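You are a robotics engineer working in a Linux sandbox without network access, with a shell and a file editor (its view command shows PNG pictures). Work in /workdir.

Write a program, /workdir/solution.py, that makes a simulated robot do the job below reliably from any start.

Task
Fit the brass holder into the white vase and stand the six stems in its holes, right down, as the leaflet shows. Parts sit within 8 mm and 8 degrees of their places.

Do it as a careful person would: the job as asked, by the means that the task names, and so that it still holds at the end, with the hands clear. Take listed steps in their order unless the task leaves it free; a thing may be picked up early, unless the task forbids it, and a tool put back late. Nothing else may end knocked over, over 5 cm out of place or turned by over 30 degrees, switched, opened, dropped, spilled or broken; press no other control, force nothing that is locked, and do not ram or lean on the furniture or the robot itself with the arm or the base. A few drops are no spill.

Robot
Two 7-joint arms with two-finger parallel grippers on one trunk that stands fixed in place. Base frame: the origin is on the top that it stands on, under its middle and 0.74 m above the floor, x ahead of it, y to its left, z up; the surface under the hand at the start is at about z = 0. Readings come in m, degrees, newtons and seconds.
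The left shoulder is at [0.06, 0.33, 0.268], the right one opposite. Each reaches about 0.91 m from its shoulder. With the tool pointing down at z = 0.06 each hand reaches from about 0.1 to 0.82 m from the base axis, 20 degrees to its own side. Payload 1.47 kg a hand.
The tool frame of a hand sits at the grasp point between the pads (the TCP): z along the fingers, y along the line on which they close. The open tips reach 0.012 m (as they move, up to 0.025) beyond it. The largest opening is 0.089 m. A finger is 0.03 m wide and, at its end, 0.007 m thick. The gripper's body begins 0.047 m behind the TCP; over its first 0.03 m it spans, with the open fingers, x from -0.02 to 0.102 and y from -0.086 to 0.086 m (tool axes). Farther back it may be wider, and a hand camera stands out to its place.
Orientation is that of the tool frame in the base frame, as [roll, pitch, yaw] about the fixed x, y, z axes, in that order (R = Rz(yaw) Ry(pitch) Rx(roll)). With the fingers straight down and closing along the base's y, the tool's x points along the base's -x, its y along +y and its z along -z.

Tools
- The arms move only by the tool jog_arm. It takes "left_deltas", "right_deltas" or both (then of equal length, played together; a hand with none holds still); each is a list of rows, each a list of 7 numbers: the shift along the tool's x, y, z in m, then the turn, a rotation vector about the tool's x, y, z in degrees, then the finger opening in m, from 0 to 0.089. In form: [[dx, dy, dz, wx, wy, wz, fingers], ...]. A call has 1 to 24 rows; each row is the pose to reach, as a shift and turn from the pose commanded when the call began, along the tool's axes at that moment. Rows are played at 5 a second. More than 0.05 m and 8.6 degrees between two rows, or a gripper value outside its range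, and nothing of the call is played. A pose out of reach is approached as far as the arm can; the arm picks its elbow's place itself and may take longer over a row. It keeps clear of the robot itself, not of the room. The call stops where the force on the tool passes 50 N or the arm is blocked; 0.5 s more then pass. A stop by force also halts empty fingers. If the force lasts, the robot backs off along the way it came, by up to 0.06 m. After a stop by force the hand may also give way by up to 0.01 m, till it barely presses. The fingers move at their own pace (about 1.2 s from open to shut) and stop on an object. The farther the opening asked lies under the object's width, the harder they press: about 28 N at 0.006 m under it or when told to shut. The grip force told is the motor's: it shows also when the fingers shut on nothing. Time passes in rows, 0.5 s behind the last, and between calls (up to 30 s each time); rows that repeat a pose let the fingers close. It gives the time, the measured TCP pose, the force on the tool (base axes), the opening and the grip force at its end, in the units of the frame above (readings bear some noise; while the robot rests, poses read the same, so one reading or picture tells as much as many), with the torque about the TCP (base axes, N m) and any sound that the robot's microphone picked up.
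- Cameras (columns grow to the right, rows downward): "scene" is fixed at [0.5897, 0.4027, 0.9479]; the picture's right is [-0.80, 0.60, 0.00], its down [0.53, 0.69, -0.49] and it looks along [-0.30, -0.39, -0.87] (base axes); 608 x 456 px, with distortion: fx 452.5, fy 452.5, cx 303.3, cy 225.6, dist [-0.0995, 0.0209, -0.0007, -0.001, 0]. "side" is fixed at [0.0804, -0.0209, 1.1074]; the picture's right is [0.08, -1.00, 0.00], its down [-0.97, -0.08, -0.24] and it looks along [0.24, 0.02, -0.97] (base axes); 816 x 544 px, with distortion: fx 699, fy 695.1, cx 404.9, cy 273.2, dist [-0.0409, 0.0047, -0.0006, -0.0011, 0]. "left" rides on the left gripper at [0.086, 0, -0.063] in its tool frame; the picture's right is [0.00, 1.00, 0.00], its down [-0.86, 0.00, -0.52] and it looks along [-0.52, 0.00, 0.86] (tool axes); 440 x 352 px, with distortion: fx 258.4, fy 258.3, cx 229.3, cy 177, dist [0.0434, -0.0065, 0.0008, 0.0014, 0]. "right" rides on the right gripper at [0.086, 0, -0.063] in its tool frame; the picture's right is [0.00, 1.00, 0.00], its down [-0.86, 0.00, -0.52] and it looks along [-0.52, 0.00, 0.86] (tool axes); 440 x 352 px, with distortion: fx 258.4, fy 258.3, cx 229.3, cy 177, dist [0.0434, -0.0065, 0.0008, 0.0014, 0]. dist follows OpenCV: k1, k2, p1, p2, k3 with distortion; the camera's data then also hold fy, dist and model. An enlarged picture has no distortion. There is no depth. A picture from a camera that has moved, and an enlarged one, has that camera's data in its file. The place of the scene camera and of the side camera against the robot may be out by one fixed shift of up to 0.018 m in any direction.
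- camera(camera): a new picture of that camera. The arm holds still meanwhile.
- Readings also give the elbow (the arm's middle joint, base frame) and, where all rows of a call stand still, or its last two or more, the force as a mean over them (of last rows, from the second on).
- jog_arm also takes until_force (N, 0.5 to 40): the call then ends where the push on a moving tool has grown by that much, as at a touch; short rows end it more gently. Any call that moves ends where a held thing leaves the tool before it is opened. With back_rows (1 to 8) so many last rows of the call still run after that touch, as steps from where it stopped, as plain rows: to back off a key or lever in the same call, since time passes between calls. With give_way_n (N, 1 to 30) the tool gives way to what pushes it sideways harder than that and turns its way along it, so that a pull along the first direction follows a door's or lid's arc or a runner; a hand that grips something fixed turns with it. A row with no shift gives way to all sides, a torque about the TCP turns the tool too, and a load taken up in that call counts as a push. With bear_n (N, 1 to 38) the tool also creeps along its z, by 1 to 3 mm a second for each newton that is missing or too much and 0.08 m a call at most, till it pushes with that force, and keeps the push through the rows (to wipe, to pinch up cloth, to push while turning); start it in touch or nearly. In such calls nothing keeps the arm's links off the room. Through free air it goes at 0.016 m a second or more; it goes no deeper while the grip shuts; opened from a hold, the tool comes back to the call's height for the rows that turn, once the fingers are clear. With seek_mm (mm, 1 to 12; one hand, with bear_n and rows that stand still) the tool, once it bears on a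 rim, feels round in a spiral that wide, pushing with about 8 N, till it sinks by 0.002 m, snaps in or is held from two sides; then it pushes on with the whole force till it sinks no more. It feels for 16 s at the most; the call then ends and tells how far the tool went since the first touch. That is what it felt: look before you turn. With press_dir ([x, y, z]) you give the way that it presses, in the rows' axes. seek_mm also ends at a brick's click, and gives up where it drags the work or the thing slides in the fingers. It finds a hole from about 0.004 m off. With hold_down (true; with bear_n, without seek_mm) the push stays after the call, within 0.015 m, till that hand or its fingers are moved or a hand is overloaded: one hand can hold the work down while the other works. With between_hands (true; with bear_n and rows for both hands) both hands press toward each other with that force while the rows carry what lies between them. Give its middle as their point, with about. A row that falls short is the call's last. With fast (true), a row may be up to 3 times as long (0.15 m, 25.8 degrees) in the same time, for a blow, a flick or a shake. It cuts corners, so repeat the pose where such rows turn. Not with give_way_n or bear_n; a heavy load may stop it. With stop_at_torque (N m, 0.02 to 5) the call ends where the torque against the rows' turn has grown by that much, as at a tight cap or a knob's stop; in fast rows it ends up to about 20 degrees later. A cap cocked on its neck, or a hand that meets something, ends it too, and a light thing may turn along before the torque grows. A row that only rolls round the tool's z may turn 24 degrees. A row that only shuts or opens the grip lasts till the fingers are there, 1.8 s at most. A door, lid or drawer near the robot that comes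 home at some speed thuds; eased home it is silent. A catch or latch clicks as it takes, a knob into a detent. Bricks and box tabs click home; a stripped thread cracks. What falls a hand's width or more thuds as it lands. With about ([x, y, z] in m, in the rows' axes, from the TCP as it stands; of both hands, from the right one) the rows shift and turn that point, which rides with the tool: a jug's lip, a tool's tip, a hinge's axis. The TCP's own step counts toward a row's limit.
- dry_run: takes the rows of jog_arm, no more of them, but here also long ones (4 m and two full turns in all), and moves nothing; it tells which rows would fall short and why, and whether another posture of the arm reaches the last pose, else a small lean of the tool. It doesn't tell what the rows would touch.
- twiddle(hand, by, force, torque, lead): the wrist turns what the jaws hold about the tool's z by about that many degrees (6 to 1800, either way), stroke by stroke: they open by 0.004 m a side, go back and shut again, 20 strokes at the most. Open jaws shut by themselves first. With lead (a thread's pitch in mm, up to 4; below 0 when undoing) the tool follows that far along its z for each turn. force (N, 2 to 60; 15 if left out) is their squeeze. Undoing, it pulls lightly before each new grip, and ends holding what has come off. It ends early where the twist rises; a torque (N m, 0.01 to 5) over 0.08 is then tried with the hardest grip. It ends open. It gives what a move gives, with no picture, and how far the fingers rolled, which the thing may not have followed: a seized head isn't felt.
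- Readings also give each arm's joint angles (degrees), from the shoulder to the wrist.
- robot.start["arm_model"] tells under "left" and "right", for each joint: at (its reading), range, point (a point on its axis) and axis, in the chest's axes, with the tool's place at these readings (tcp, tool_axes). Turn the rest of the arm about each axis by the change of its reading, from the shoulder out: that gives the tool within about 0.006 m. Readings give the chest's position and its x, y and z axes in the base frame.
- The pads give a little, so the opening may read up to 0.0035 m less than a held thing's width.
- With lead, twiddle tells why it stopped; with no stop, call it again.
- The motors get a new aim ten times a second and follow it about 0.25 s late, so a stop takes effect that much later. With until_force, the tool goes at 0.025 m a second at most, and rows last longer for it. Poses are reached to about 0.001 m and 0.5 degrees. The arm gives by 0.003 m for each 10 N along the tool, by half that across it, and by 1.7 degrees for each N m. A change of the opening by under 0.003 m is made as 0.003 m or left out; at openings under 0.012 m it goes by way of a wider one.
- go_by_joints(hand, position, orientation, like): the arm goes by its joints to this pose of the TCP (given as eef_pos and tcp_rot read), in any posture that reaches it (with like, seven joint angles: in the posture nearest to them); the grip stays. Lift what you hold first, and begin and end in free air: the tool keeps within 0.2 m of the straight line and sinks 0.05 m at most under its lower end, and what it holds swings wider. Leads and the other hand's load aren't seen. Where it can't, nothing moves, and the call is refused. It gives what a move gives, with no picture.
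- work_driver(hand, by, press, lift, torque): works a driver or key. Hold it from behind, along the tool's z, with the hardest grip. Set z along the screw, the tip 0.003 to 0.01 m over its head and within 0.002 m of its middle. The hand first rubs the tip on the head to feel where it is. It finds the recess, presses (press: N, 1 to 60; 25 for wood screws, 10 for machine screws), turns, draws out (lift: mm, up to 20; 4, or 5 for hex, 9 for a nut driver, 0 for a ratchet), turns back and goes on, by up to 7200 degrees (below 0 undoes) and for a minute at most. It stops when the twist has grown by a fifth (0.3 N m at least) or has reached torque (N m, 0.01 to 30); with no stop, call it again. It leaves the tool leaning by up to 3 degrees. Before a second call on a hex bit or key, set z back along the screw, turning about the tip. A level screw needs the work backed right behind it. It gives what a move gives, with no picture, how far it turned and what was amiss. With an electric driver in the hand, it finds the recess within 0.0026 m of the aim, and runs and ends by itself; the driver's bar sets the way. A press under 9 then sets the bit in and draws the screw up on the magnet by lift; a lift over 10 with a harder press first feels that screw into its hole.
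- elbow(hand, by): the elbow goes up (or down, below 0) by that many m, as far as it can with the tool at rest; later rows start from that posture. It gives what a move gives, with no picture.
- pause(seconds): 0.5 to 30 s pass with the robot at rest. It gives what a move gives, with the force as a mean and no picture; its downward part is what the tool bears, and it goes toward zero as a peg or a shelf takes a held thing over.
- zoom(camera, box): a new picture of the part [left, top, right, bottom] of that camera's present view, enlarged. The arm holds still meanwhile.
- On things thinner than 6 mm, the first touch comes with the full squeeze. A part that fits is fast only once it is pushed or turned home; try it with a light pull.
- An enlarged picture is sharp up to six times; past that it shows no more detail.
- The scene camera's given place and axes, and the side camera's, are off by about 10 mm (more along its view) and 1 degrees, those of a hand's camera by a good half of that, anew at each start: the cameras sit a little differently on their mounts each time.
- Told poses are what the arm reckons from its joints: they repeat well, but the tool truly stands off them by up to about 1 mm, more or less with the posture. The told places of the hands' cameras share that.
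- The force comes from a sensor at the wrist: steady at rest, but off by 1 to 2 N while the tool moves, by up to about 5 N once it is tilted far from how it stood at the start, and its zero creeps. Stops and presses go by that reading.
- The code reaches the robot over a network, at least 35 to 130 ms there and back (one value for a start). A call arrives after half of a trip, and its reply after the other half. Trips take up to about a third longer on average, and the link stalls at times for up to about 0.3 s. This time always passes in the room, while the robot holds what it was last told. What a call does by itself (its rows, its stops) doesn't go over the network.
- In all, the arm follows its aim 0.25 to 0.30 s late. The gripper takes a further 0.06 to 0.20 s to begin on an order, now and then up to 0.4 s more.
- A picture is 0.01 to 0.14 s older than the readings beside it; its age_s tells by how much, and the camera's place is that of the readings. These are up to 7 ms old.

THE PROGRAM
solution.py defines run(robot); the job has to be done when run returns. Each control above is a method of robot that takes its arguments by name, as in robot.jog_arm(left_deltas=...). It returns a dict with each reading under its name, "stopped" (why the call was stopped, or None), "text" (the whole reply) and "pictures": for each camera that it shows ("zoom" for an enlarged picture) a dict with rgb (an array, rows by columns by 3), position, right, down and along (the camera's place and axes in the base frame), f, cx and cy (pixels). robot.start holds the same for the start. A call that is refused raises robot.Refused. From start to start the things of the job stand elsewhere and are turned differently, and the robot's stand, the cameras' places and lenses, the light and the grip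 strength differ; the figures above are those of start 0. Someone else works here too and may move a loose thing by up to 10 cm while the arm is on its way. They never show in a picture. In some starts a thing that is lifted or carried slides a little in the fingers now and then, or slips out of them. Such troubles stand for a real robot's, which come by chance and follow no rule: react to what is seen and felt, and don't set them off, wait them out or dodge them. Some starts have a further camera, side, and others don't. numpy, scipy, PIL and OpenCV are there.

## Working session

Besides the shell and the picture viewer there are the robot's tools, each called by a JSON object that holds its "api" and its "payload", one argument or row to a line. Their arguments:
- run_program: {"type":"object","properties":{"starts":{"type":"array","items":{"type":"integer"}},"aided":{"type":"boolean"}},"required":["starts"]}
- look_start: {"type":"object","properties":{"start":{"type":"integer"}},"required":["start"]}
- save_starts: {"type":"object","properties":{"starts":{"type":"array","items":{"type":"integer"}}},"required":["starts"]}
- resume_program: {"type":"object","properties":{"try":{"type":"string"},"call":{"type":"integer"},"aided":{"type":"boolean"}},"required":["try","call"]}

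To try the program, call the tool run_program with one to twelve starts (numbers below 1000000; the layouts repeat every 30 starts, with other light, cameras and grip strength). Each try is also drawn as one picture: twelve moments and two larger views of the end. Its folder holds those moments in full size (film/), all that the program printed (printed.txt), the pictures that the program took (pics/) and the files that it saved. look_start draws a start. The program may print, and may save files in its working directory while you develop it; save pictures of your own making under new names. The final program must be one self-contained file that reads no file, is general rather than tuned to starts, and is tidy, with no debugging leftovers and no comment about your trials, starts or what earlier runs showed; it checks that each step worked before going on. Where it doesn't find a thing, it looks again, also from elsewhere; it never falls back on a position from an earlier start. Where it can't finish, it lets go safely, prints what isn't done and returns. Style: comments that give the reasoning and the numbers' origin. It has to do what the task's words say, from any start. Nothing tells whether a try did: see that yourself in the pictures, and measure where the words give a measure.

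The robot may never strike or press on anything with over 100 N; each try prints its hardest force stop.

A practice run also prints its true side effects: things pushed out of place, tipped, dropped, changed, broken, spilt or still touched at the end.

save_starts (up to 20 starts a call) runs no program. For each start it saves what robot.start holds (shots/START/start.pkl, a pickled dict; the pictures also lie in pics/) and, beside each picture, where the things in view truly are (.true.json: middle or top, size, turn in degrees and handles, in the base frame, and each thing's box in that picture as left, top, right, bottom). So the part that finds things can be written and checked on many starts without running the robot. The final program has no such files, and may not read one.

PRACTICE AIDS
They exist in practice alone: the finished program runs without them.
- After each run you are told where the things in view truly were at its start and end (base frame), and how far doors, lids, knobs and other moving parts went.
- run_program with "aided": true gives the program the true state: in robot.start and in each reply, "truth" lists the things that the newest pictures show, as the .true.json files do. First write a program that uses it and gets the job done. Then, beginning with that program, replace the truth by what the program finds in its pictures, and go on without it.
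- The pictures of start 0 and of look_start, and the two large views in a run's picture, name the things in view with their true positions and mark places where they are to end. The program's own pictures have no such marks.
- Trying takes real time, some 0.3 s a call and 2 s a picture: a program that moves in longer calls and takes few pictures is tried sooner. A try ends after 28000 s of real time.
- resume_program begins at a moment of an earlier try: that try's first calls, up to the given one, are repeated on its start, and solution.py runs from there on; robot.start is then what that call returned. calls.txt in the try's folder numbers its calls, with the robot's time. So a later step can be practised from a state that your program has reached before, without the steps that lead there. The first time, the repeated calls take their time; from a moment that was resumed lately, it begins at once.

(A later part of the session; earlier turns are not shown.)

```bash
cd /workdir && cat src/c_vision.py
```

```text
# ------------------------------------------------------------------ vision

# A hand camera in its tool frame (x right, y down, z along its view), as the data sheet has it.
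MOUNT = frame((0.086, 0, -0.063), (-0.517, 0, 0.856), (0, 1, 0))


class View:
    """A picture, the pose of its camera, and convex bodies (sets of points) that hide parts of it."""

    def __init__(self, picture, camera, hiding=()):
        self.rgb = np.asarray(picture["rgb"], np.float32)
        self.size = np.array(self.rgb.shape[1::-1])
        self.camera, self.eye = camera, camera[:3, 3]
        self.f = np.array([picture["f"], picture.get("fy", picture["f"])])
        self.centre = np.array([picture["cx"], picture["cy"]])
        self.dist = picture.get("dist", np.zeros(5))
        self.clear = np.pad(np.ones(self.size[::-1] - 4, np.uint8), 2)
        for points in hiding:
            cv2.fillConvexPoly(self.clear, cv2.convexHull(self.project(points).astype(np.int32)), 0)

    def project(self, points):
        local = apply(inverse(self.camera), points)
        x, y = np.moveaxis(np.clip(local[..., :2] / np.maximum(local[..., 2:], 1e-6), -1.5, 1.5), -1, 0)
        (k1, k2, p1, p2, k3), r2 = self.dist, x * x + y * y
        radial = 1 + r2 * (k1 + r2 * (k2 + r2 * k3))
        return self.centre + self.f * np.stack([x * radial + 2 * p1 * x * y + p2 * (r2 + 2 * x * x),
                                                y * radial + 2 * p2 * x * y + p1 * (r2 + 2 * y * y)], -1)

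    def shows(self, points):
        pixels = np.clip(self.project(points), 0, self.size - 1).astype(int)
        return self.clear[pixels[..., 1], pixels[..., 0]] > 0

    def colours(self, points):
        pixels = self.project(points).astype(np.float32)
        flat = pixels.reshape(-1, pixels.shape[-2], 2)
        return cv2.remap(self.rgb, flat, None, cv2.INTER_LINEAR, borderMode=cv2.BORDER_REPLICATE).reshape(
            pixels.shape[:-1] + (3,))

    def log_colours(self, points):
        """Differences between these do not change with the light's strength."""
        return np.log(self.colours(points) + 8)

    def pixel(self, point):
        """The size of a pixel at that place."""
        return apply(inverse(self.camera), point)[..., 2] / self.f[0]


def edge(a, b, sign=0, pitch=0.003):
    """Samples of a straight edge: middle, half length as a vector, and whether its left is
    brighter (1), darker (-1) or just other (0) than its right."""
    a, b = np.array(a, float), np.array(b, float)
    count = max(2, round(np.linalg.norm(b - a) / pitch))
    half = (b - a) / count / 2
    return np.c_[np.linspace(a + half, b - half, count), np.tile(half, (count, 1)), np.full(count, sign)]


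def contrasts(view, T, edges, offsets):
    """How the colour changes across each edge sample at these offsets, and how a motion of T shifts the sample."""
    edges = edges[view.shows(apply(T, edges[:, :3]))]
    if not len(edges):
        return np.zeros((0, len(offsets))), np.zeros((0, 6))
    point, half, sign = edges[:, :3], edges[:, 3:6], edges[:, 6:]
    across = unit(np.cross(half, point - apply(inverse(T), view.eye)))
    grid = (point[:, None, None] + across[:, None, None] * offsets[:, None]
            + half[:, None, None] * np.linspace(-0.8, 0.8, 5)[:, None, None])
    blur = max(0.8, 0.8 * np.median(view.pixel(apply(T, point))) / (offsets[1] - offsets[0]))
    step = 2.5 * blur * ndimage.gaussian_filter1d(view.colours(apply(T, grid)).mean(1), blur, axis=1, order=1, mode="nearest")
    height = np.where(sign, np.maximum(0, sign * step.sum(2) / np.sqrt(3)), np.linalg.norm(step, axis=2))
    return height, np.c_[across, np.cross(point, across)]


def fit(views, outline, T, spread, reach=0.012, noise=0.0005):
    """The pose near T at which a thing's outline lies on the pictures' edges, and the share of it that does.

    `outline` gives the edge samples for a camera's place in the thing's frame; `spread` is the
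    uncertainty of T along and about its own axes, `noise` that of a sample. Many guesses slide to the nearest edges; the
    best one is refined on a finer scale."""
    spread, moved = np.array(spread, float), np.zeros(6)
    for reach, guesses in ((reach, 200), (0.003, 30), (0.0015, 1)):
        offsets = np.linspace(-reach, reach, 81)
        step, index = reach / 40, np.arange(81)
        height, J = (np.concatenate(part) for part in zip(*[
            contrasts(view, T, outline(apply(inverse(T), view.eye)), offsets) for view in views]))
        if len(J) < 12:
            return T, 0.0
        before, after = np.roll(height, 1, 1), np.roll(height, -1, 1)
        peak = (height >= before) & (height > after) & (height > 7) & (index % 80 > 0)
        exact = offsets + step * (after - before) / np.maximum(2 * (2 * height - before - after), 1e-6)
        strength = np.where(peak, height / (height + 20), 0).astype(np.float32)
        rows = np.arange(len(J))
        x = np.random.default_rng(0).normal(0, 1, (guesses, 6)) * np.minimum(spread, reach / 2 / np.abs(J).max(0).clip(1e-3))
        x[0] = 0
        for width in (6, 3, 1.5) if guesses > 1 else (10, 6):
            pull = strength[:, None, :] * np.exp(-0.5 * ((index - index[:, None]) / width) ** 2).astype(np.float32)
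            best, weight = pull.argmax(2), pull.max(2)
            for _ in range(4):
                at = np.clip(np.rint(x @ J.T / step).astype(int) + 40, 0, 80)
                w = weight[rows, at] / (noise if guesses == 1 else 0.0005) ** 2
                target = np.where(w > 0, exact[rows, best[rows, at]], 0)
                x = np.linalg.solve((J.T * w[:, None]) @ J + np.diag(spread ** -2.0),
                                    ((w * target) @ J - moved / spread ** 2)[..., None])[..., 0]
        k = np.argmax(weight[rows, at].sum(1) - 0.5 * (((moved + x) / spread) ** 2).sum(1))
        T, moved = nudged(T, x[k]), moved + x[k]
    return T, float(np.mean((np.abs(target[k] - J @ x[k]) < 0.0005) & (weight[rows, at[k]] > 0.05)))


def corners(x, y, z):
    return np.array(list(itertools.product(x, y, z)))


def finger_bodies(opening):
    """What the fingers and their links hide, in the tool frame; the tips reach out as they close."""
    half, tip = opening / 2, 0.013 + 0.013 * np.sqrt(1 - min(opening / OPEN, 1))
    pad = np.r_[corners((-0.016, 0.016), (half - 0.001, half + 0.008), (tip,)),
                corners((-0.016, 0.016), (half - 0.001, half + 0.012), (tip - 0.04,))]
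    link = np.r_[corners((-0.012, 0.014), (half, half + 0.02), (tip - 0.04,)),
                 corners((-0.012, 0.014), (half, half + 0.04), (tip - 0.075,))]
    return [part * (1, side, 1) for part in (pad, link) for side in (1, -1)]


def finger_outline(eye=None):
    """The silhouette of the fully open fingers in the tool frame: the pad's end and far side, the finger's back and tip."""
    lines = np.array([[(0.011, 0.0445, 0.0117), (-0.011, 0.0445, 0.0117)],
                      [(-0.0146, 0.0445, 0.007), (-0.0146, 0.0444, -0.022)],
                      [(0.0157, 0.0514, -0.004), (0.0157, 0.0514, 0.010)],
                      [(0.0081, 0.0581, -0.024), (0.0081, 0.058, -0.011)],
                      [(0.0157, 0.0505, 0.0106), (0.0157, 0.047, 0.0106)]])
    return np.concatenate([edge(a, b, -1, 0.0012) for a, b in np.r_[lines, lines[:, ::-1] * (1, -1, 1)]])


# The holder's frame is at the middle of its top. Its holes, from close pictures: the place along
# the plate, the outward tilt in degrees, and the depth along the bore as felt with a stem.
PLATE = np.array([0.166, 0.052, 0.014])
HOLES = [(-0.065, -32.5, 0.045), (-0.039, -19.5, 0.0417), (-0.013, -6.5, 0.0392),
         (0.013, 6.5, 0.0392), (0.039, 19.5, 0.0417), (0.065, 32.5, 0.045)]
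RIMS = np.array([[0.0132, 0.0046, 0.0045], [0.0398, 0.005, 0.0046], [0.0661, 0.0052, 0.0048]])


def holder_outline(eye):
    """The plate's edges and the holes' rims that show from there."""
    middle, half = np.array([0, 0, -PLATE[2] / 2]), PLATE / 2
    edges = []
    for i, j, k in ((0, 1, 2), (1, 2, 0), (2, 0, 1)):
        for signs in itertools.product((-1, 1), repeat=2):
            centre = middle.copy()
            centre[[j, k]] += signs * half[[j, k]]
            # How wide the two faces at this edge look; the edges of a face seen as a mere line blur together.
            facing = signs * unit(eye - centre)[[j, k]] * PLATE[[k, j]]
            if facing.max() > 0.001 and not ((facing > 0.0001) & (facing < 0.001)).any():
                along = np.eye(3)[i] * (half[i] - 0.001)
                edges.append(edge(centre - along, centre + along, pitch=0.004 if i == 0 else 0.002))
    if unit(eye)[2] > 0.2:
        angles = np.arange(12) * np.pi / 6
        ring = np.c_[np.cos(angles), np.sin(angles), np.zeros(12)]
        for x, a, b in np.r_[RIMS, RIMS * (-1, 1, 1)]:
            edges.append(np.c_[ring * (a, b, 0) + (x, 0, 0), np.cross(UP, ring) * (a, b, 0) * 0.12, np.zeros(12)])
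    return np.concatenate(edges)


# The vase's frame is at the middle of its rim.
VASE = np.array([0.168, 0.056, 0.085])
RIM = np.array([0.0051, 0.0037, 0.0089])


def vase_outline(eye):
    """The rim is rounded, so only its silhouettes are sharp: the outer edge of a far wall, the inner of a near one."""
    edges = []
    for i, sign in itertools.product((0, 1), (1, -1)):
        out = sign * np.eye(3)[i]
        along = np.cross(UP, out)
        for side, radius, wall in ((1, RIM[0], VASE[i] / 2), (-1, RIM[1], VASE[i] / 2 - RIM[2])):
            if side * (eye @ out - wall) < 0:
                centre = (wall - side * radius) * out - radius * UP
                touch = centre + side * radius * unit(np.cross(along, eye - centre))
                half = side * along * (VASE[1 - i] / 2 - 0.013)
                edges.append(edge(touch - half, touch + half, 1, 0.004 if i else 0.0015))
    return np.concatenate(edges)


# A stem's frame is at its foot, z toward its head. By kind: its length, and how far the middle of its head is from the foot.
STEMS = {"long": (0.269, 0.229), "flower": (0.205, 0.193), "short": (0.204, 0.164)}
STALK = 0.0022
RESTS = 0.036


def stalk_near(views, T, length, reach):
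    """The frame near T whose z axis lies on a stalk for that length, and the stalk's least contrast in the pictures.

    Each picture gives the straight band of a stalk's width that differs most from both its sides.
    Tint counts for more than brightness, which shadows and the stalk's own shading change."""
    share, offsets = np.linspace(0, 1, 40)[:, None], np.linspace(-reach, reach, 61)
    ends = np.array([(a, b) for a in range(61) for b in range(61) if abs(offsets[a] - offsets[b]) < 0.1 * length])
    lines = np.rint(ends[:, 0] + share * (ends[:, 1] - ends[:, 0])).astype(int)
    bands = offsets[:, None] + STALK * np.linspace(-1.5, 1.5, 16)
    points, rows, shifts, least = share * length * UP, [], [], 1.0
    for view in views:
        across = unit(np.cross(UP, apply(inverse(T), view.eye)))
        grid = apply(T, points[:, None, None] + bands[..., None] * across)
        colours = view.log_colours(grid)
        colours -= 0.8 * colours.mean(-1, keepdims=True)
        left, middle, right = (part.mean(2) for part in np.split(colours, (3, 13), 2))
        contrast = np.sqrt(np.maximum(((middle - left) * (middle - right)).sum(-1), 0)) * view.shows(grid).all(-1)
        contrast = np.take_along_axis(contrast, lines, 1)
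        best = np.sqrt(contrast).sum(0).argmax()
        least = min(least, np.median(contrast[:, best]))
        rows.append(np.c_[np.tile(across, (40, 1)), np.cross(points, across)])
        shifts.append(offsets[lines[:, best]])
    STATS[:] = least,  # DEV
    return nudged(T, np.linalg.lstsq(np.concatenate(rows), np.concatenate(shifts), rcond=1e-4)[0]), least


def foot_in(view, T, reach):
    """T moved along its z axis to where the stalk that lies on it ends, or None if no end shows within reach."""
    along = np.arange(-reach - 0.003, reach + 0.03, 0.00025)
    line = apply(T, np.outer(along, UP))
    across = 0.004 * unit(np.cross(T[:3, 2], T[:3, 3] - view.eye))
    left, middle, right = (view.log_colours(line + side * across) for side in (-1, 0, 1))
    # On the stalk the colour stands out from both sides and is like that farther up.
    apart = np.linalg.norm([middle - left, middle - right], axis=2).min(0)
    odd = np.linalg.norm(middle - np.median(middle[along > reach], 0), axis=1)
    stalk = apart / (apart + 0.5 * odd + 0.03) * view.shows(line)
    k = np.cumsum(stalk[::-1] - 0.5)[::-1].argmax()
    STATS[:] = along[k], stalk[k:].mean()  # DEV
    return T @ pose(along[k] * UP) if abs(along[k]) < reach and view.shows(line[k - 8]) else None
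```

```bash
cd /workdir && cat src/d_search.py; cat tmp/vis.py; cat tmp/sum.py; cat tmp/ls.py; cat tmp/m.py
```

```text
# ------------------------------------------------------------------ search

PITCH = 0.002


def top_view(view, z):
    """The picture as seen from above on the level z: the places, their log colours, and which of them show."""
    x, y = np.meshgrid(np.arange(0, 0.7, PITCH), np.arange(-0.85, 0.7, PITCH), indexing="ij")
    places = np.stack([x, y, np.full_like(x, z)], -1)
    shown = view.shows(places)
    left, top, width, height = cv2.boundingRect(shown.astype(np.uint8))
    part = np.s_[top:top + max(height, 2), left:left + max(width, 2)]
    return places[part], view.log_colours(places[part]), shown[part]


def blurred(image, sigma):
    return cv2.GaussianBlur(image.astype(np.float32), (0, 0), sigma / PITCH)


def peaks(score, least, apart, count):
    """The indices of the highest local maxima."""
    top = np.argwhere((score >= ndimage.maximum_filter(score, 2 * round(apart / PITCH) + 1)) & (score > least))
    return sorted(map(tuple, top), key=lambda at: -score[at])[:count]


def matches(places, feature, plus, minus, least, yaws=range(0, 180, 3), count=3):
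    """Level poses at which a feature is high on one set of points and low on another, best first."""
    reach = int(np.linalg.norm(np.r_[plus, minus], axis=1).max() / PITCH) + 2
    scores = []
    for yaw in yaws:
        kernel = np.zeros((2 * reach + 1,) * 2, np.float32)
        for points, weight in ((plus, 1), (minus, -1)):
            i, j, _ = np.rint(points @ turn(UP, yaw).T / PITCH).astype(int).T + reach
            np.add.at(kernel, (i, j), weight / len(points))
        scores.append(cv2.filter2D(feature.astype(np.float32), -1, kernel, borderType=cv2.BORDER_CONSTANT))
    score, best = np.max(scores, 0), np.argmax(scores, 0)
    return [(pose(places[at], turn(UP, yaws[best[at]])), score[at]) for at in peaks(score, least, 0.01, count)]


def holder_guesses(view, z):
    """Six dark spots in a row, with none between and beside them."""
    places, colours, shown = top_view(view, z)
    grey = colours[..., :2].mean(-1)
    dark = np.clip(blurred(blurred(grey, 0.005) - grey, 0.002) / 0.06, 0, 1) * shown
    holes = np.r_[RIMS, -RIMS] * (1, 0, 0)
    around = np.concatenate([holes + step for step in ((0.013, 0, 0), (-0.013, 0, 0), (0, 0.013, 0), (0, -0.013, 0))])
    return matches(places, dark, holes, around, 0.3)


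def vase_guesses(view):
    """A ring that is brighter in blue than what lies in and around it."""
    places, colours, shown = top_view(view, VASE[2])
    blue = colours[..., 2]
    bright = np.clip((blurred(blue, 0.002) - blurred(blue, 0.01)) / 0.1, -1, 1) * shown

    def ring(inset):
        x, y, _ = VASE / 2 - inset
        points = np.array([(x, y, 0), (-x, y, 0), (-x, -y, 0), (x, -y, 0)])
        return np.concatenate([edge(a, b)[:, :3] for a, b in zip(points, np.roll(points, 1, 0))])
    return matches(places, bright, ring(RIM[2] / 2), np.r_[ring(0.016), ring(-0.007)], 0.5)


def leaflet_guesses(view):
    """The leaflet's front edge: a long straight step from the table's wood to white paper."""
    places, colours, shown = top_view(view, 0.002)
    step = blurred(np.roll(colours, -3, 0) - np.roll(colours, 3, 0), 0.002)
    white = np.minimum(step[..., 2], step[..., 2] - step[..., 0])
    white = np.clip(white / 0.2, 0, 1) * ndimage.minimum_filter(shown, 9, mode="constant")
    line = edge((0, -0.16, 0), (0, 0.16, 0))[:, :3]
    return matches(places, white, line, line - (0.015, 0, 0), 0.2, range(-20, 21))


def leafy(colours):
    """Leaves are 0.16 greener (in log colour) than red and than blue; boards and wood under 0.06."""
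    return np.clip((colours[..., 1] - colours[..., [0, 2]].max(-1) - 0.06) / 0.05, 0, 1)


def heads_in(view):
    """What may be a flower's ball or a sprig's leaves: the place, the ways its stalk may lead, and the kinds."""
    places, colours, shown = top_view(view, RESTS)
    yellow = colours[..., :2].min(-1) - colours[..., 2]
    ball = (blurred(yellow, 0.005) - blurred(yellow, 0.02)) * shown
    for at in peaks(ball, 0.4, 0.015, 6):
        yield places[at], np.arange(0, 360, 1.5), ("flower",)
    # The leaves fill a patch of 0.08 by 0.03 m along the stalk.
    along, beside = np.arange(-0.04, 0.041, PITCH), np.array([-0.012, -0.008, -0.004, 0.004, 0.008, 0.012])
    around = np.r_[corners(along + 0.06 * np.sign(along), beside, (0,)), corners(along, beside + 0.018 * np.sign(beside), (0,))]
    for T, _ in matches(places, blurred(leafy(colours) * shown, 0.004), corners(along, beside, (0,)), around, 0.06,
                        range(0, 180, 6), 8):
        yaw = np.degrees(np.arctan2(T[1, 0], T[0, 0]))
        yield T[:3, 3], yaw + np.r_[-15:15.1:1.5, 165:195.1:1.5], ("short", "long")


def ridge(view, points, across):
    """How much the colour at the points differs from that on both sides of them."""
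    left, middle, right = (view.log_colours(points + side * across) for side in (-1, 0, 1))
    return np.sqrt(np.maximum(((middle - left) * (middle - right)).sum(-1), 0)) * view.shows(points)


def best_stalk(view, head, yaws, along):
    """Of the lines that lead away from next to the head, the one that looks most like a stalk: a point, its yaw, its ridge."""
    ways = np.array([heading(yaw) for yaw in yaws])[:, None, None]
    across = np.cross(UP, ways)
    starts = head + across * np.arange(-0.004, 0.0041, 0.001)[:, None, None]
    lines = starts + ways * along[:, None]
    strength = np.minimum(ridge(view, lines, 0.005 * across) / 0.3, 1)
    i, j = np.unravel_index(strength.sum(-1).argmax(), strength.shape[:2])
    return starts[i, j, 0], yaws[i], strength[i, j]


def stems_in(view):
    """The stems that lie in a picture from above, as (kind, pose, score)."""
    along = np.arange(0.05, 0.222, 0.003)
    near, far = along < 0.135, along > 0.18
    for head, yaws, kinds in heads_in(view):
        _, yaw, _ = best_stalk(view, head, yaws, along[near])
        head, yaw, strength = best_stalk(view, head, yaw + np.arange(-4, 4.1, 0.25), along)
        way, score = heading(yaw), strength[near].mean()
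        # Whether the stalk goes on past a short sprig's foot tells the sprigs apart.
        kind = kinds[-1] if strength[far].mean() > 0.25 * score else kinds[0]
        line = lambda first, last: head + np.outer(np.arange(first, last, PITCH), way)
        leaves = [leafy(view.log_colours(line(-0.04, 0.04) + side * np.cross(UP, way))).mean() for side in (-0.008, 0.008)]
        red, green, _ = np.median(view.log_colours(line(0.05, 0.135)), 0)
        STATS[:] = score, strength[far].mean() / max(score, 0.01), min(leaves), green - red, np.percentile(strength[near], 20)  # DEV
        right = score > 0.7 and green > red - 0.03 if kind == "flower" else score > 0.45 and green < red and min(leaves) > 0.05
        if right and view.shows(line(-0.01 if kind == "flower" else -0.04, 0.2)).all():
            yield kind, frame(head + STEMS[kind][1] * way, -way, UP), score
import sys,pickle,glob,os,time; sys.path.insert(0,'tmp')
exec(open('src/a_head.py').read()); exec(open('src/c_vision.py').read()); np.set_printoptions(suppress=True,precision=2,linewidth=200)
from rec import *
def draw(view,T,edges,name=None,scale=2,im=None,col=(0,0,255)):
    if im is None: im=cv2.resize(view.rgb[...,::-1].astype(np.uint8),None,fx=scale,fy=scale,interpolation=cv2.INTER_CUBIC)
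    for u,v in view.project(apply(T,edges[:,:3])): cv2.circle(im,(int(((u+.5)*scale-.5)*16),int(((v+.5)*scale-.5)*16)),12,col,-1,cv2.LINE_AA,4)
    if name: cv2.imwrite(name,im)
    return im
def six(T): return np.r_[T[:3,3]*1000,Rotation.from_matrix(T[:3,:3]).as_rotvec(degrees=True)]
def matches(view,T,E,reach=0.0012):
    """indices of samples, and measured points (world) on their edges"""
    idx=np.flatnonzero(view.shows(apply(T,E[:,:3]))); off=np.linspace(-reach*2,reach*2,161)
    h,J=contrasts(view,T,E[idx],off); h=h[:,40:121]; off=off[40:121]; k=h.argmax(1); r=np.arange(len(k)); ok=(k>0)&(k<80)&(h.max(1)>12); k=k.clip(1,79)
    d=off[k]+(off[1]-off[0])*(h[r,k+1]-h[r,k-1])/np.maximum(2*(2*h[r,k]-h[r,k+1]-h[r,k-1]),1e-6)
    return idx[ok],apply(T,E[idx,:3]+J[:,:3]*d[:,None])[ok],d[ok]
def sheet(ims,name,ncol):
    h=max(i.shape[0] for i in ims); w=max(i.shape[1] for i in ims); ims=[np.pad(i,((0,h-i.shape[0]),(0,w-i.shape[1]),(0,0))) for i in ims]
    while len(ims)%ncol: ims.append(ims[0]*0)
    cv2.imwrite(name,np.vstack([np.hstack(ims[i:i+ncol]) for i in range(0,len(ims),ncol)]))
def mounts(S):
    M={}
    for side in ('left','right'):
        v=[View(s.pic,MOUNT) for s in S if s.side==side and s.tag=='start']
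        T,q=fit(v,finger_outline,np.eye(4),[0.006]*3+[0.008]*3,0.02)
        v=[View(s.pic,MOUNT) for s in S if s.side==side and s.tag=='finger_open' and 'zoom' in s.file][:2]
        T2,q2=fit(v,finger_outline,T,[0.002]*3+[0.01]*3,0.004,0.0001)
        M[side]=inverse(T2)@MOUNT
        if VERB: print(side,six(inverse(MOUNT)@inverse(T)@MOUNT),round(q,2),six(inverse(MOUNT)@M[side]),round(q2,2))
    return M
VERB=True
def true_holder(t):
    return frame(np.array(t['centre'])+(0,0,0.023),UP,heading(t['yaw']))
def true_vase(t):
    return frame([*t['centre'][:2],0.085],UP,heading(t['yaw']))
exec(open('src/d_search.py').read().replace('def matches','def matches')); import functools
RUNS=sorted(os.path.basename(r) for r in glob.glob('runs/01[01]_*'))
def cached(run):
    f=f'tmp/cache_{run}.pkl'; S=load(run)
    if not os.path.exists(f): pickle.dump(mounts(S),open(f,'wb'))
    M=pickle.load(open(f,'rb'))
    for s in S:
        if s.side in M: s.mount=M[s.side]
    return S
def V(s): return View(s.pic,s.tool@s.mount,[apply(s.tool,b) for b in finger_bodies(s.opening)])
def first(S,n):
    for s in S:
        if s.thing(n): return s.thing(n)
def off(T,U):
    U=min([U,U@spun(UP,180)],key=lambda U:angle_between(T,U)); return six(inverse(U)@T)
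VERB=False
DEBUG=False
def kind_of(n): return 'long' if 'long' in n else 'short' if 'short' in n else 'flower' if 'flower' in n else None
def lying(t):
    k = kind_of(t['name']); d = heading(t['yaw'] + 90)
    return frame(np.array(t['centre']) - d * STEMS[k][0] / 2, d, UP)
def all_stems(S):
    o={}
    for s in S:
        if s.tag in('survey','start'):
            for t in s.truth:
                if kind_of(t['name']): o[tuple(np.round(t['centre'],2))]=(kind_of(t['name']),lying(t))
    return list(o.values())
STATS=[]
import sys,glob,re,numpy as np
np.set_printoptions(suppress=True,precision=2,linewidth=200)
S={}
def nums(l): return [float(x) for x in re.findall(r'-?\d+\.?\d*(?:e-?\d+)?',l)]
for r in sorted(r for g in sys.argv[1:] for r in glob.glob('runs/'+g)):
    L=open(r+'/log.txt').read().splitlines(); out=[]
    for l in L:
        t=l.split()[0] if l.strip() else ''
        n=nums(l)
        if t=='TROUBLE': out.append(l[:150])
        if t=='DEPTH':
            if abs(n[-1])>2.5: out.append(l)
            else: S.setdefault('DEPTH',[]).append(n[-3:])
        if t in('HELD',) and (n[0]<0.8 or max(map(abs,n[1:]))>2): out.append(l)
        if t in('HFIT','VFIT','HOLE','SEAT','INHAND','STANDS','STALK','FOOT'): S.setdefault(t,[]).append(n)
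        if t=='SEATED': S.setdefault(t,[]).append([n[0],n[3]])
        if t=='STEM': S.setdefault(t,[]).append(n[:1]+n[1:4]+[n[7]*1000,n[8]])
        if 'REFUSED' in l: out.append('REFUSED')
        if ' jog t' in l and 'stopped' in l and 'changed by as much' not in l: out.append(l[l.index('stopped'):][:100])
        if ' swing t' in l and 'stopped' in l: out.append('swing '+l[l.index('stopped'):][:100])
    print(r[5:],'surveys',sum(l.startswith('SURVEY') for l in L),'|',' ; '.join(out)[:900])
for t,v in S.items():
    v=np.array([x for x in v if len(x)==len(v[0])]); print(t,len(v),'min',v.min(0),'max',v.max(0),'sd',v.std(0))
exec(open('tmp/vis.py').read())
S=load(sys.argv[1]); tags=sys.argv[2].split(',')
fs=[s.file for s in S if s.tag in tags]
print(' '.join(fs))
import cv2,numpy as np,sys
out=sys.argv[1]; ncol=int(sys.argv[2]); W=int(sys.argv[3])
ims=[]
for f in sys.argv[4:]:
    im=cv2.imread(f); s=W/im.shape[1]; im=cv2.resize(im,None,fx=s,fy=s,interpolation=cv2.INTER_AREA if s<1 else cv2.INTER_CUBIC)
    cv2.putText(im,f.split('/')[-1][:-4],(3,14),0,0.5,(0,0,255),1)
    ims.append(im)
H=max(i.shape[0] for i in ims)
ims=[np.pad(i,((0,H-i.shape[0]),(0,max(0,W-i.shape[1])),(0,0)))[:,:W] for i in ims]
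while len(ims)%ncol: ims.append(ims[0]*0)
cv2.imwrite(out,np.vstack([np.hstack(ims[i:i+ncol]) for i in range(0,len(ims),ncol)]))
```

```bash
cd /workdir && ls runs | tail -15; ls runs/015_start107; grep -v "swing t\|travel choice" runs/015_start107/log.txt | awk '/PLAN short/{f=1} f' | cut -c1-200 | grep -v " jog t" | head -70
```

```text
013_start3
014_start76
014_start79
015_start100
015_start101
015_start102
015_start103
015_start104
015_start105
015_start106
015_start107
015_start108
015_start109
015_start110
015_start111
calls.txt
film
film.png
log.txt
pics
printed.txt
record.pkl
solution.py
PLAN short [(np.float64(7.9), 'left', 5, 40), (np.float64(9.3), 'right', 0, 40)]
STALK [0.19]
STEM short [0.19] [ 0.3 -0.6 -0.2 -0.1  0.   0. ] z 0.0363 pitch 0.0 [0.2285 0.1015 0.0363] [0.957  0.2902 0.0001]
SIDE 90
HOLE 0.92 [ 0.  -0.1 -0.1  0.1  0.1 -0.2]
HOLE 0.95 [-0.1 -0.2 -0.1  0.  -0.   0.1]
INHAND [0.33] [ 0.   0.1 -0.   0.   0.   0. ]
FOOT [0.0005 0.9321]
DEPTH short 5 [-0.5 -0.2 -1.1]
TROUBLE the left hand was stopped: it fell short
SURVEY [346.8 -79.8  98.2  -1.3   3.  161.9] None [('short', array([ 228. , -392.6,   36. ]))]
PLAN short [(np.float64(10.0), 'right', 0, 40)]
STALK [0.21]
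STEM short [0.21] [-0.   1.6 -0.5 -0.4 -0.1  0. ] z 0.036 pitch -0.14 [ 0.2275 -0.3942  0.036 ] [ 0.9999 -0.0154 -0.0024]
SIDE -90
HOLE 0.9 [-1.9 -0.3 -0.2  0.1 -0.  -0.8]
HOLE 0.5 [-0.1 -3.   3.  -0.   0.1 -0. ]
INHAND [0.11] [ 0.  -0.5  0.  -0.5 -0.  -0. ]
FOOT [-0.0055  0.8054]
DEPTH short 0 [ 0.6  0.3 42.6]
HOLE 0.6 [-0.7 -3.   2.2 -0.   0.2  0.4]
INHAND [0.21] [-0.   0.7  0.   0.   0.   0. ]
FOOT [-0.008   0.8082]
DEPTH short 0 [-1.   0.5 35.4]
HOLE 0.53 [-0.8 -3.1  2.3 -0.   0.   0. ]
INHAND [0.21] [-0.   0.3  0.   0.5  0.  -0. ]
FOOT [-0.0055  0.804 ]
DEPTH short 0 [-0.2 -1.1 35.3]
HOLE 0.3 [ 1.8  0.   0.3 -0.   0.   0.1]
TROUBLE the vase is not where it was
SURVEY [346.4 -72.5  97.3  -0.1   2.8 166.5] None [('short', array([ 234.3, -394.2,   36. ]))]
PLAN short [(np.float64(10.1), 'right', 0, 30)]
STALK [0.2]
STEM short [0.21] [ 1.1  2.5 -0.2 -0.1  1.3 -0. ] z 0.0371 pitch 1.28 [ 0.2342 -0.3967  0.0371] [0.9971 0.0721 0.0223]
SIDE -75
HOLE 0.89 [-2.7  0.2 -0.6  0.2 -0.  -0.2]
HOLE 0.62 [-0.6 -0.9  0.7  0.   0.  -0. ]
INHAND [0.15] [-0.   0.1  0.   0.7  0.  -0. ]
FOOT [-0.008  0.586]
DEPTH short 0 [ 0.9  0.4 43.7]
HOLE 0.3 [-0.3 -0.5  0.5 -0.   0.   0. ]
TROUBLE the vase is not where it was
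right REFUSED [-83.  35.  86. 114.  46.  71. 111.] [-93. -37.  79. 137.  23.  81. 142.] it found no way there; nothing moved
SURVEY [347.  -72.4  98.1   0.1   1.8 166.8] None [('short', array([ 240.3, -403.3,   36. ]))]
PLAN short [(np.float64(10.8), 'right', 0, 45)]
STALK [0.21]
STEM short [0.22] [ 7.4  2.7  1.1 -0.3 -6.3 -0. ] z 0.0434 pitch -6.27 [ 0.242  -0.4057  0.0434] [ 0.9677  0.2273 -0.1094]
SIDE -90
HOLE 0.89 [-2.7  0.  -0.2  0.1 -0.  -0.3]
HOLE 0.95 [ 0.2 -0.3  0.2  0.   0.  -0.1]
INHAND [0.18] [ 0.  -0.1  0.   0.   0.   0. ]
FOOT [0.     0.8088]
DEPTH short 0 [-0.2  0.9 -1.1]
TROUBLE the right hand was stopped: it fell short
SURVEY [347.2 -73.   97.5   1.3   1.9 166.5] None []
```

```bash
cd /workdir && cat tmp/rec.py; python tmp/ls.py 015_start107 hole_pre | tr ' ' '\n' | tail -8; python tmp/ls.py 015_start101 hole_pre,hole_look | tr ' ' '\n' | tail -12; grep -v "swing t\|travel choice" runs/015_start101/log.txt | awk '/PLAN short/{f=1} f' | cut -c1-200 | grep -v " jog t" | head -40
```

```text
import pickle,glob,cv2,numpy as np,os
def load(run):
    """list of shots: dict(tag, side, pic, tool, opening, truth, file)"""
    from scipy.spatial.transform import Rotation
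    calls=pickle.load(open(f'runs/{run}/record.pkl','rb'))
    files=sorted(f for f in glob.glob(f'runs/{run}/pics/*.png') if not os.path.basename(f).startswith('000_'))
    out=[]; state={}; k=0
    for c in calls:
        r=c['reply']
        for s in ('left','right'):
            if s+'_eef_pos' in r:
                T=np.eye(4); T[:3,3]=r[s+'_eef_pos']; T[:3,:3]=Rotation.from_euler('xyz',r[s+'_tcp_rot'],degrees=True).as_matrix()
                state[s]=(T,r[s+'_opening'])
        for name,p in r['pictures'].items():
            if c['name']=='start': f=f'runs/{run}/pics/000_{name}.png'; side=name
            else: f=files[k]; k+=1; side=c['kw']['camera']
            out.append(Shot(tag=c['tag'] or c['name'],side=side,meta=p,file=f,n=c['n'],truth=r.get('truth'),tool=state.get(side,(None,))[0],opening=state.get(side,(0,0))[1],run=run))
    return out
class Shot:
    def __init__(s,**k): s.__dict__.update(k)
    @property
    def pic(s): return dict(s.meta,rgb=cv2.imread(s.file)[...,::-1].copy())
    def thing(s,n): 
        t=[t for t in s.truth or [] if n in t['name']]; return t[0] if t else None
runs/015_start107/pics/182_zoom.png
runs/015_start107/pics/223_zoom.png
runs/015_start107/pics/229_zoom.png
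runs/015_start107/pics/234_zoom.png
runs/015_start107/pics/239_zoom.png
runs/015_start107/pics/284_zoom.png
runs/015_start107/pics/289_zoom.png
runs/015_start107/pics/335_zoom.png
runs/015_start101/pics/238_zoom.png
runs/015_start101/pics/286_right.png
runs/015_start101/pics/288_zoom.png
runs/015_start101/pics/327_right.png
runs/015_start101/pics/329_zoom.png
runs/015_start101/pics/368_right.png
runs/015_start101/pics/370_zoom.png
runs/015_start101/pics/408_right.png
runs/015_start101/pics/448_right.png
runs/015_start101/pics/450_zoom.png
runs/015_start101/pics/489_right.png
runs/015_start101/pics/491_zoom.png
PLAN short [(np.float64(8.1), 'left', 0, 40), (np.float64(11.9), 'right', 5, 40)]
STALK [0.17]
STEM short [0.19] [-0.7 -0.4 -1.3  0.1  0.5 -0. ] z 0.0353 pitch 0.47 [0.2146 0.1608 0.0353] [0.9866 0.1627 0.0081]
SIDE 60
HOLE 0.9 [-0.5  1.3 -0.3 -0.1  0.1 -0. ]
HOLE 0.92 [ 0.4  0.3 -0.4 -0.   0.  -0. ]
INHAND [0.36] [ 0.  -0.3  0.  -0.3 -0.   0. ]
FOOT [0.0003 0.9449]
DEPTH short 0 [ 0.8 -0.7 -1.8]
TROUBLE the left hand was stopped: it fell short
SURVEY [301.8 -26.2  99.    1.2   0.1  15.1] None [('short', array([ 198.2, -375.9,   36. ]))]
PLAN short [(np.float64(9.0), 'right', 5, 40)]
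STALK [0.18]
STEM short [0.19] [ 0.7  2.5 -2.3  0.5 -0.5 -0. ] z 0.0367 pitch -0.55 [ 0.1961 -0.3785  0.0367] [ 0.9983  0.0567 -0.0096]
SIDE -90
HOLE 0.92 [ 1.4 -0.3 -1.1 -0.2  0.1  0.4]
HOLE 0.38 [-1.5 -0.2 -0.1 -0.  -0.  -0.1]
TROUBLE the vase is not where it was
right REFUSED [ 49.   7. -51. 118.  45.  93.  70.] [ 87.  30. -96. 138.  15.  87. 150.] it found no way there; nothing moved
SURVEY [301.3 -26.2  99.4   1.3   0.   15.2] None [('short', array([ 212.4, -375.6,   36. ]))]
PLAN short [(np.float64(10.6), 'right', 5, 30)]
STALK [0.17]
STEM short [0.19] [ -1.9   2.3 -18.   -0.1   0.6   0. ] z 0.0341 pitch 0.59 [ 0.1945 -0.3788  0.0341] [0.9987 0.0507 0.0103]
STALK [0.18]
STEM short [0.19] [ 1.7  0.2  0.8  0.1 -0.9  0. ] z 0.0358 pitch -0.27 [ 0.1953 -0.379   0.0358] [ 0.9986  0.0533 -0.0048]
SIDE -90
HOLE 0.88 [ 2.  -0.2 -1.1 -0.2  0.1  0.2]
HOLE 0.37 [ 0.4 -0.6 -0.7 -0.   0.  -0. ]
TROUBLE the vase is not where it was
SURVEY [303.8 -25.8  98.3  -1.2  -0.1  15.8] None [('short', array([ 198.2, -376.3,   36. ]))]
PLAN short [(np.float64(11.1), 'right', 5, 45)]
STALK [0.19]
STEM short [0.19] [-0.9  2.1 -4.   0.1  0.1  0. ] z 0.0351 pitch 0.12 [ 0.1943 -0.3786  0.0351] [0.9983 0.0586 0.0022]
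SIDE -90
HOLE 0.92 [-1.6  0.2 -1.2 -0.2  0.3 -0.3]
HOLE 0.39 [-0.5  0.5  0.5 -0.  -0.  -0.2]
TROUBLE the vase is not where it was
SURVEY [304.3 -24.5  98.8  -1.1   0.2  15.9] None [('short', array([ 196.3, -376. ,   36. ]))]
PLAN short [(np.float64(12.3), 'right', 5, 40)]
STALK [0.19]
```

```bash
cd /workdir && P=runs/015_start107/pics; Q=runs/015_start101/pics; python tmp/m.py tmp/o.png 3 500 $P/182_zoom.png $P/223_zoom.png $P/229_zoom.png $P/284_zoom.png $P/335_zoom.png $Q/286_right.png $Q/288_zoom.png $Q/329_zoom.png $Q/238_zoom.png
```

```text
(no output)
```

View /workdir/tmp/o.png

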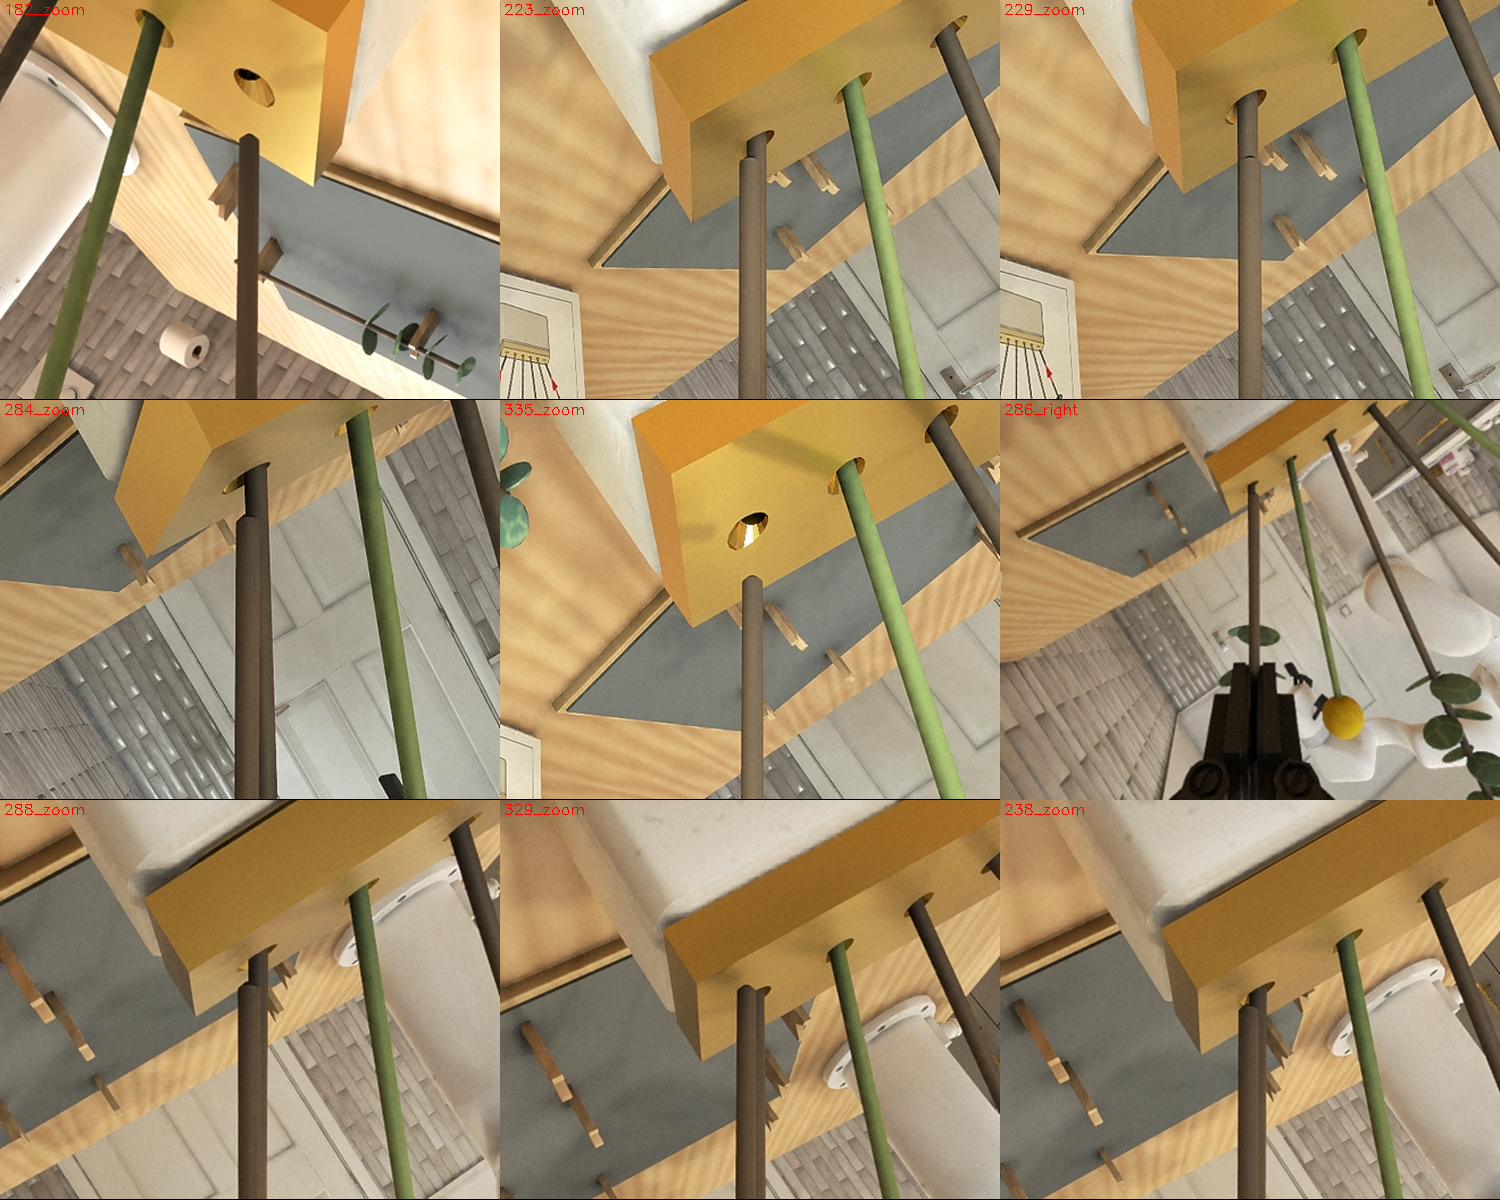

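```bash
cd /workdir && for r in 101 107 102; do echo == $r; grep -h "^SURVEY\|^SEATED\|^TROUBLE" runs/015_start$r/log.txt | cut -c1-70 | head -12; done; grep -v "swing t\|travel choice" runs/015_start102/log.txt | grep "DEPTH\|^STEM\|INHAND\|FOOT\|TROUBLE\|SIDE" | cut -c1-150
```

```text
== 101
SURVEY [ 357.  -526.2   55.3    5.9   -5.9   73.1] [303.  -24.   85.  
SEATED 0.89 [ 302.3  -26.2   98.    -0.9    0.1 -164.9]
TROUBLE the left hand was stopped: it fell short
SURVEY [301.8 -26.2  99.    1.2   0.1  15.1] None [('short', array([ 1
TROUBLE the vase is not where it was
SURVEY [301.3 -26.2  99.4   1.3   0.   15.2] None [('short', array([ 2
TROUBLE the vase is not where it was
SURVEY [303.8 -25.8  98.3  -1.2  -0.1  15.8] None [('short', array([ 1
TROUBLE the vase is not where it was
SURVEY [304.3 -24.5  98.8  -1.1   0.2  15.9] None [('short', array([ 1
TROUBLE the vase is not where it was
SURVEY [301.7 -26.2  99.    1.1   0.4  15.5] None [('short', array([ 1
== 107
SURVEY [ 335.1 -507.2   55.8    1.6    1.    27.8] [347.  -82.5  85.  
SEATED 0.94 [350.9 -80.2  99.    0.3  -0.2 -19. ]
TROUBLE the left hand was stopped: it fell short
SURVEY [346.8 -79.8  98.2  -1.3   3.  161.9] None [('short', array([ 2
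TROUBLE the vase is not where it was
SURVEY [346.4 -72.5  97.3  -0.1   2.8 166.5] None [('short', array([ 2
TROUBLE the vase is not where it was
SURVEY [347.  -72.4  98.1   0.1   1.8 166.8] None [('short', array([ 2
TROUBLE the right hand was stopped: it fell short
SURVEY [347.2 -73.   97.5   1.3   1.9 166.5] None []
== 102
SURVEY [ 315.2 -476.4   57.7   -0.6    1.2  106.1] [430.5 -52.5  85.  
TROUBLE what the right hand held has slipped out
SURVEY [ 307.6 -477.3   57.8   -1.2    0.9  106.8] [430.9 -52.3  85.  
SEATED 0.97 [431.3 -50.7  99.   -0.6  -0.2 153.4]
TROUBLE the short stem does not go down into its hole
SURVEY [429.6 -49.9  99.    1.1  -0.4 153.7] None [('short', array([20
TROUBLE the right hand was stopped: it fell short
SURVEY [429.9 -50.   99.3   1.   -0.7 153.8] None [('short', array([20
TROUBLE the short stem does not go down into its hole
SURVEY [431.1 -50.9  98.9   1.2  -0.7 153.6] None [('short', array([20
TROUBLE what the right hand held has slipped out
STEM long [0.2] [-0.  -0.1  0.8 -0.2 -0.3  0. ] z 0.036 pitch -0.3 [ 0.2266 -0.2303  0.036 ] [ 0.9528 -0.3037 -0.0052]
SIDE -75
INHAND [0.36] [0. 0. 0. 0. 0. 0.]
FOOT [0.     0.9444]
DEPTH long 2 [ 0.2  0.  -0.7]
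STEM long [0.21] [-1.4 -0.7 -2.   0.1 -0.1 -0. ] z 0.0346 pitch -0.11 [0.1971 0.2477 0.0346] [ 0.9991  0.0412 -0.0019]
SIDE 75
INHAND [0.41] [0. 0. 0. 0. 0. 0.]
FOOT [-0.002   0.9462]
DEPTH long 3 [-1.2  0.3 -2.6]
STEM flower [0.26] [-1.3 -2.4 -1.2 -0.3 -0.3 -0. ] z 0.0347 pitch -0.33 [0.202  0.1029 0.0347] [ 0.9993  0.0378 -0.0057]
SIDE -90
INHAND [0.39] [-0.   0.3  0.   0.3  0.   0. ]
FOOT [-0.0012  0.9218]
DEPTH flower 4 [-0.1 -0.1 -1.3]
STEM flower [0.25] [-1.6 -1.3 -2.3 -0.3  0.3  0. ] z 0.0344 pitch 0.34 [0.1927 0.3128 0.0344] [0.9992 0.0383 0.006 ]
SIDE 90
INHAND [0.37] [ 0.  -0.5  0.  -0.3 -0.  -0. ]
FOOT [-0.003   0.9133]
DEPTH flower 1 [ 0.   0.2 37. ]
INHAND [0.38] [ 0.  -0.1  0.  -0.3 -0.   0. ]
FOOT [-0.0015  0.8872]
DEPTH flower 1 [-0.2 -0.3 13.6]
INHAND [0.38] [-0.   0.1  0.  -0.3 -0.   0. ]
FOOT [0.0003 0.8969]
DEPTH flower 1 [ 0.1 -0.8 12.5]
INHAND [0.37] [-0.   0.1  0.  -0.3 -0.   0. ]
FOOT [0.0003 0.898 ]
DEPTH flower 1 [0.8 0.8 0.4]
STEM short [0.21] [ 0.4  1.  -1.5 -0.1 -0.7  0. ] z 0.0364 pitch -0.68 [0.2006 0.1678 0.0364] [ 0.999   0.0421 -0.0119]
SIDE -90
INHAND [0.4] [ 0.  -0.6  0.  -0.7 -0.   0. ]
FOOT [-0.0067  0.9657]
DEPTH short 5 [ 0.1 -1.6 38.3]
INHAND [0.41] [-0.   0.2  0.  -0.5 -0.   0. ]
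FOOT [0.     0.9549]
DEPTH short 5 [ 0.1  1.4 24.7]
INHAND [0.39] [ 0.  -0.2  0.  -0.5 -0.   0. ]
FOOT [0.0003 0.9397]
DEPTH short 5 [ 0.2  0.2 22.1]
INHAND [0.42] [-0.   0.1  0.  -0.5 -0.  -0. ]
FOOT [0.0003 0.9512]
DEPTH short 5 [-1.5 -0.8 28.2]
INHAND [0.4] [ 0.  -0.1  0.  -0.7 -0.   0. ]
FOOT [-0.0052  0.9525]
DEPTH short 5 [ 0.8 -0.2 19.6]
TROUBLE the short stem does not go down into its hole
STEM short [0.2] [-1.3  1.6 -0.6  0.5  0.  -0. ] z 0.0347 pitch 0.04 [ 0.1989 -0.3109  0.0347] [ 0.9525 -0.3044  0.0006]
SIDE -90
INHAND [0.35] [-0.   0.5  0.   0.5  0.  -0. ]
FOOT [0.0013 0.9338]
DEPTH short 0 [ 0.1  1.3 -1.2]
TROUBLE the right hand was stopped: it fell short
STEM short [0.21] [-1.1 -1.6 -0.5  0.2  0.1 -0. ] z 0.0349 pitch 0.14 [0.2016 0.1679 0.0349] [0.9993 0.0385 0.0025]
SIDE -90
INHAND [0.4] [ 0.  -0.5  0.  -0.3 -0.  -0. ]
FOOT [-0.0065  0.9699]
DEPTH short 5 [ 0.1 -2.3 35.8]
INHAND [0.41] [ 0.  -0.1  0.  -0.3 -0.   0. ]
FOOT [0.     0.9634]
DEPTH short 5 [-1.5  1.2 26.3]
INHAND [0.41] [-0.   0.1  0.  -0.3 -0.  -0. ]
FOOT [0.0003 0.9535]
DEPTH short 5 [ 0.4 -0.1 25.8]
INHAND [0.4] [-0.   0.1  0.  -0.3 -0.   0. ]
FOOT [0.001  0.9612]
DEPTH short 5 [-0.4 -0.  30.6]
INHAND [0.37] [ 0.  0. -0.  0.  0.  0.]
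FOOT [-0.0037  0.9414]
DEPTH short 5 [ 0.6 -1.7 49.4]
TROUBLE the short stem does not go down into its hole
STEM short [0.21] [ 0.4  2.5 -2.   0.3 -0.1  0. ] z 0.0364 pitch -0.14 [0.2021 0.1678 0.0364] [ 0.9992  0.0395 -0.0024]
SIDE -90
INHAND [0.45] [-0.   0.1  0.   0.   0.   0. ]
FOOT [0.0003 0.965 ]
DEPTH short 5 [-0.2  1.   0.3]
```

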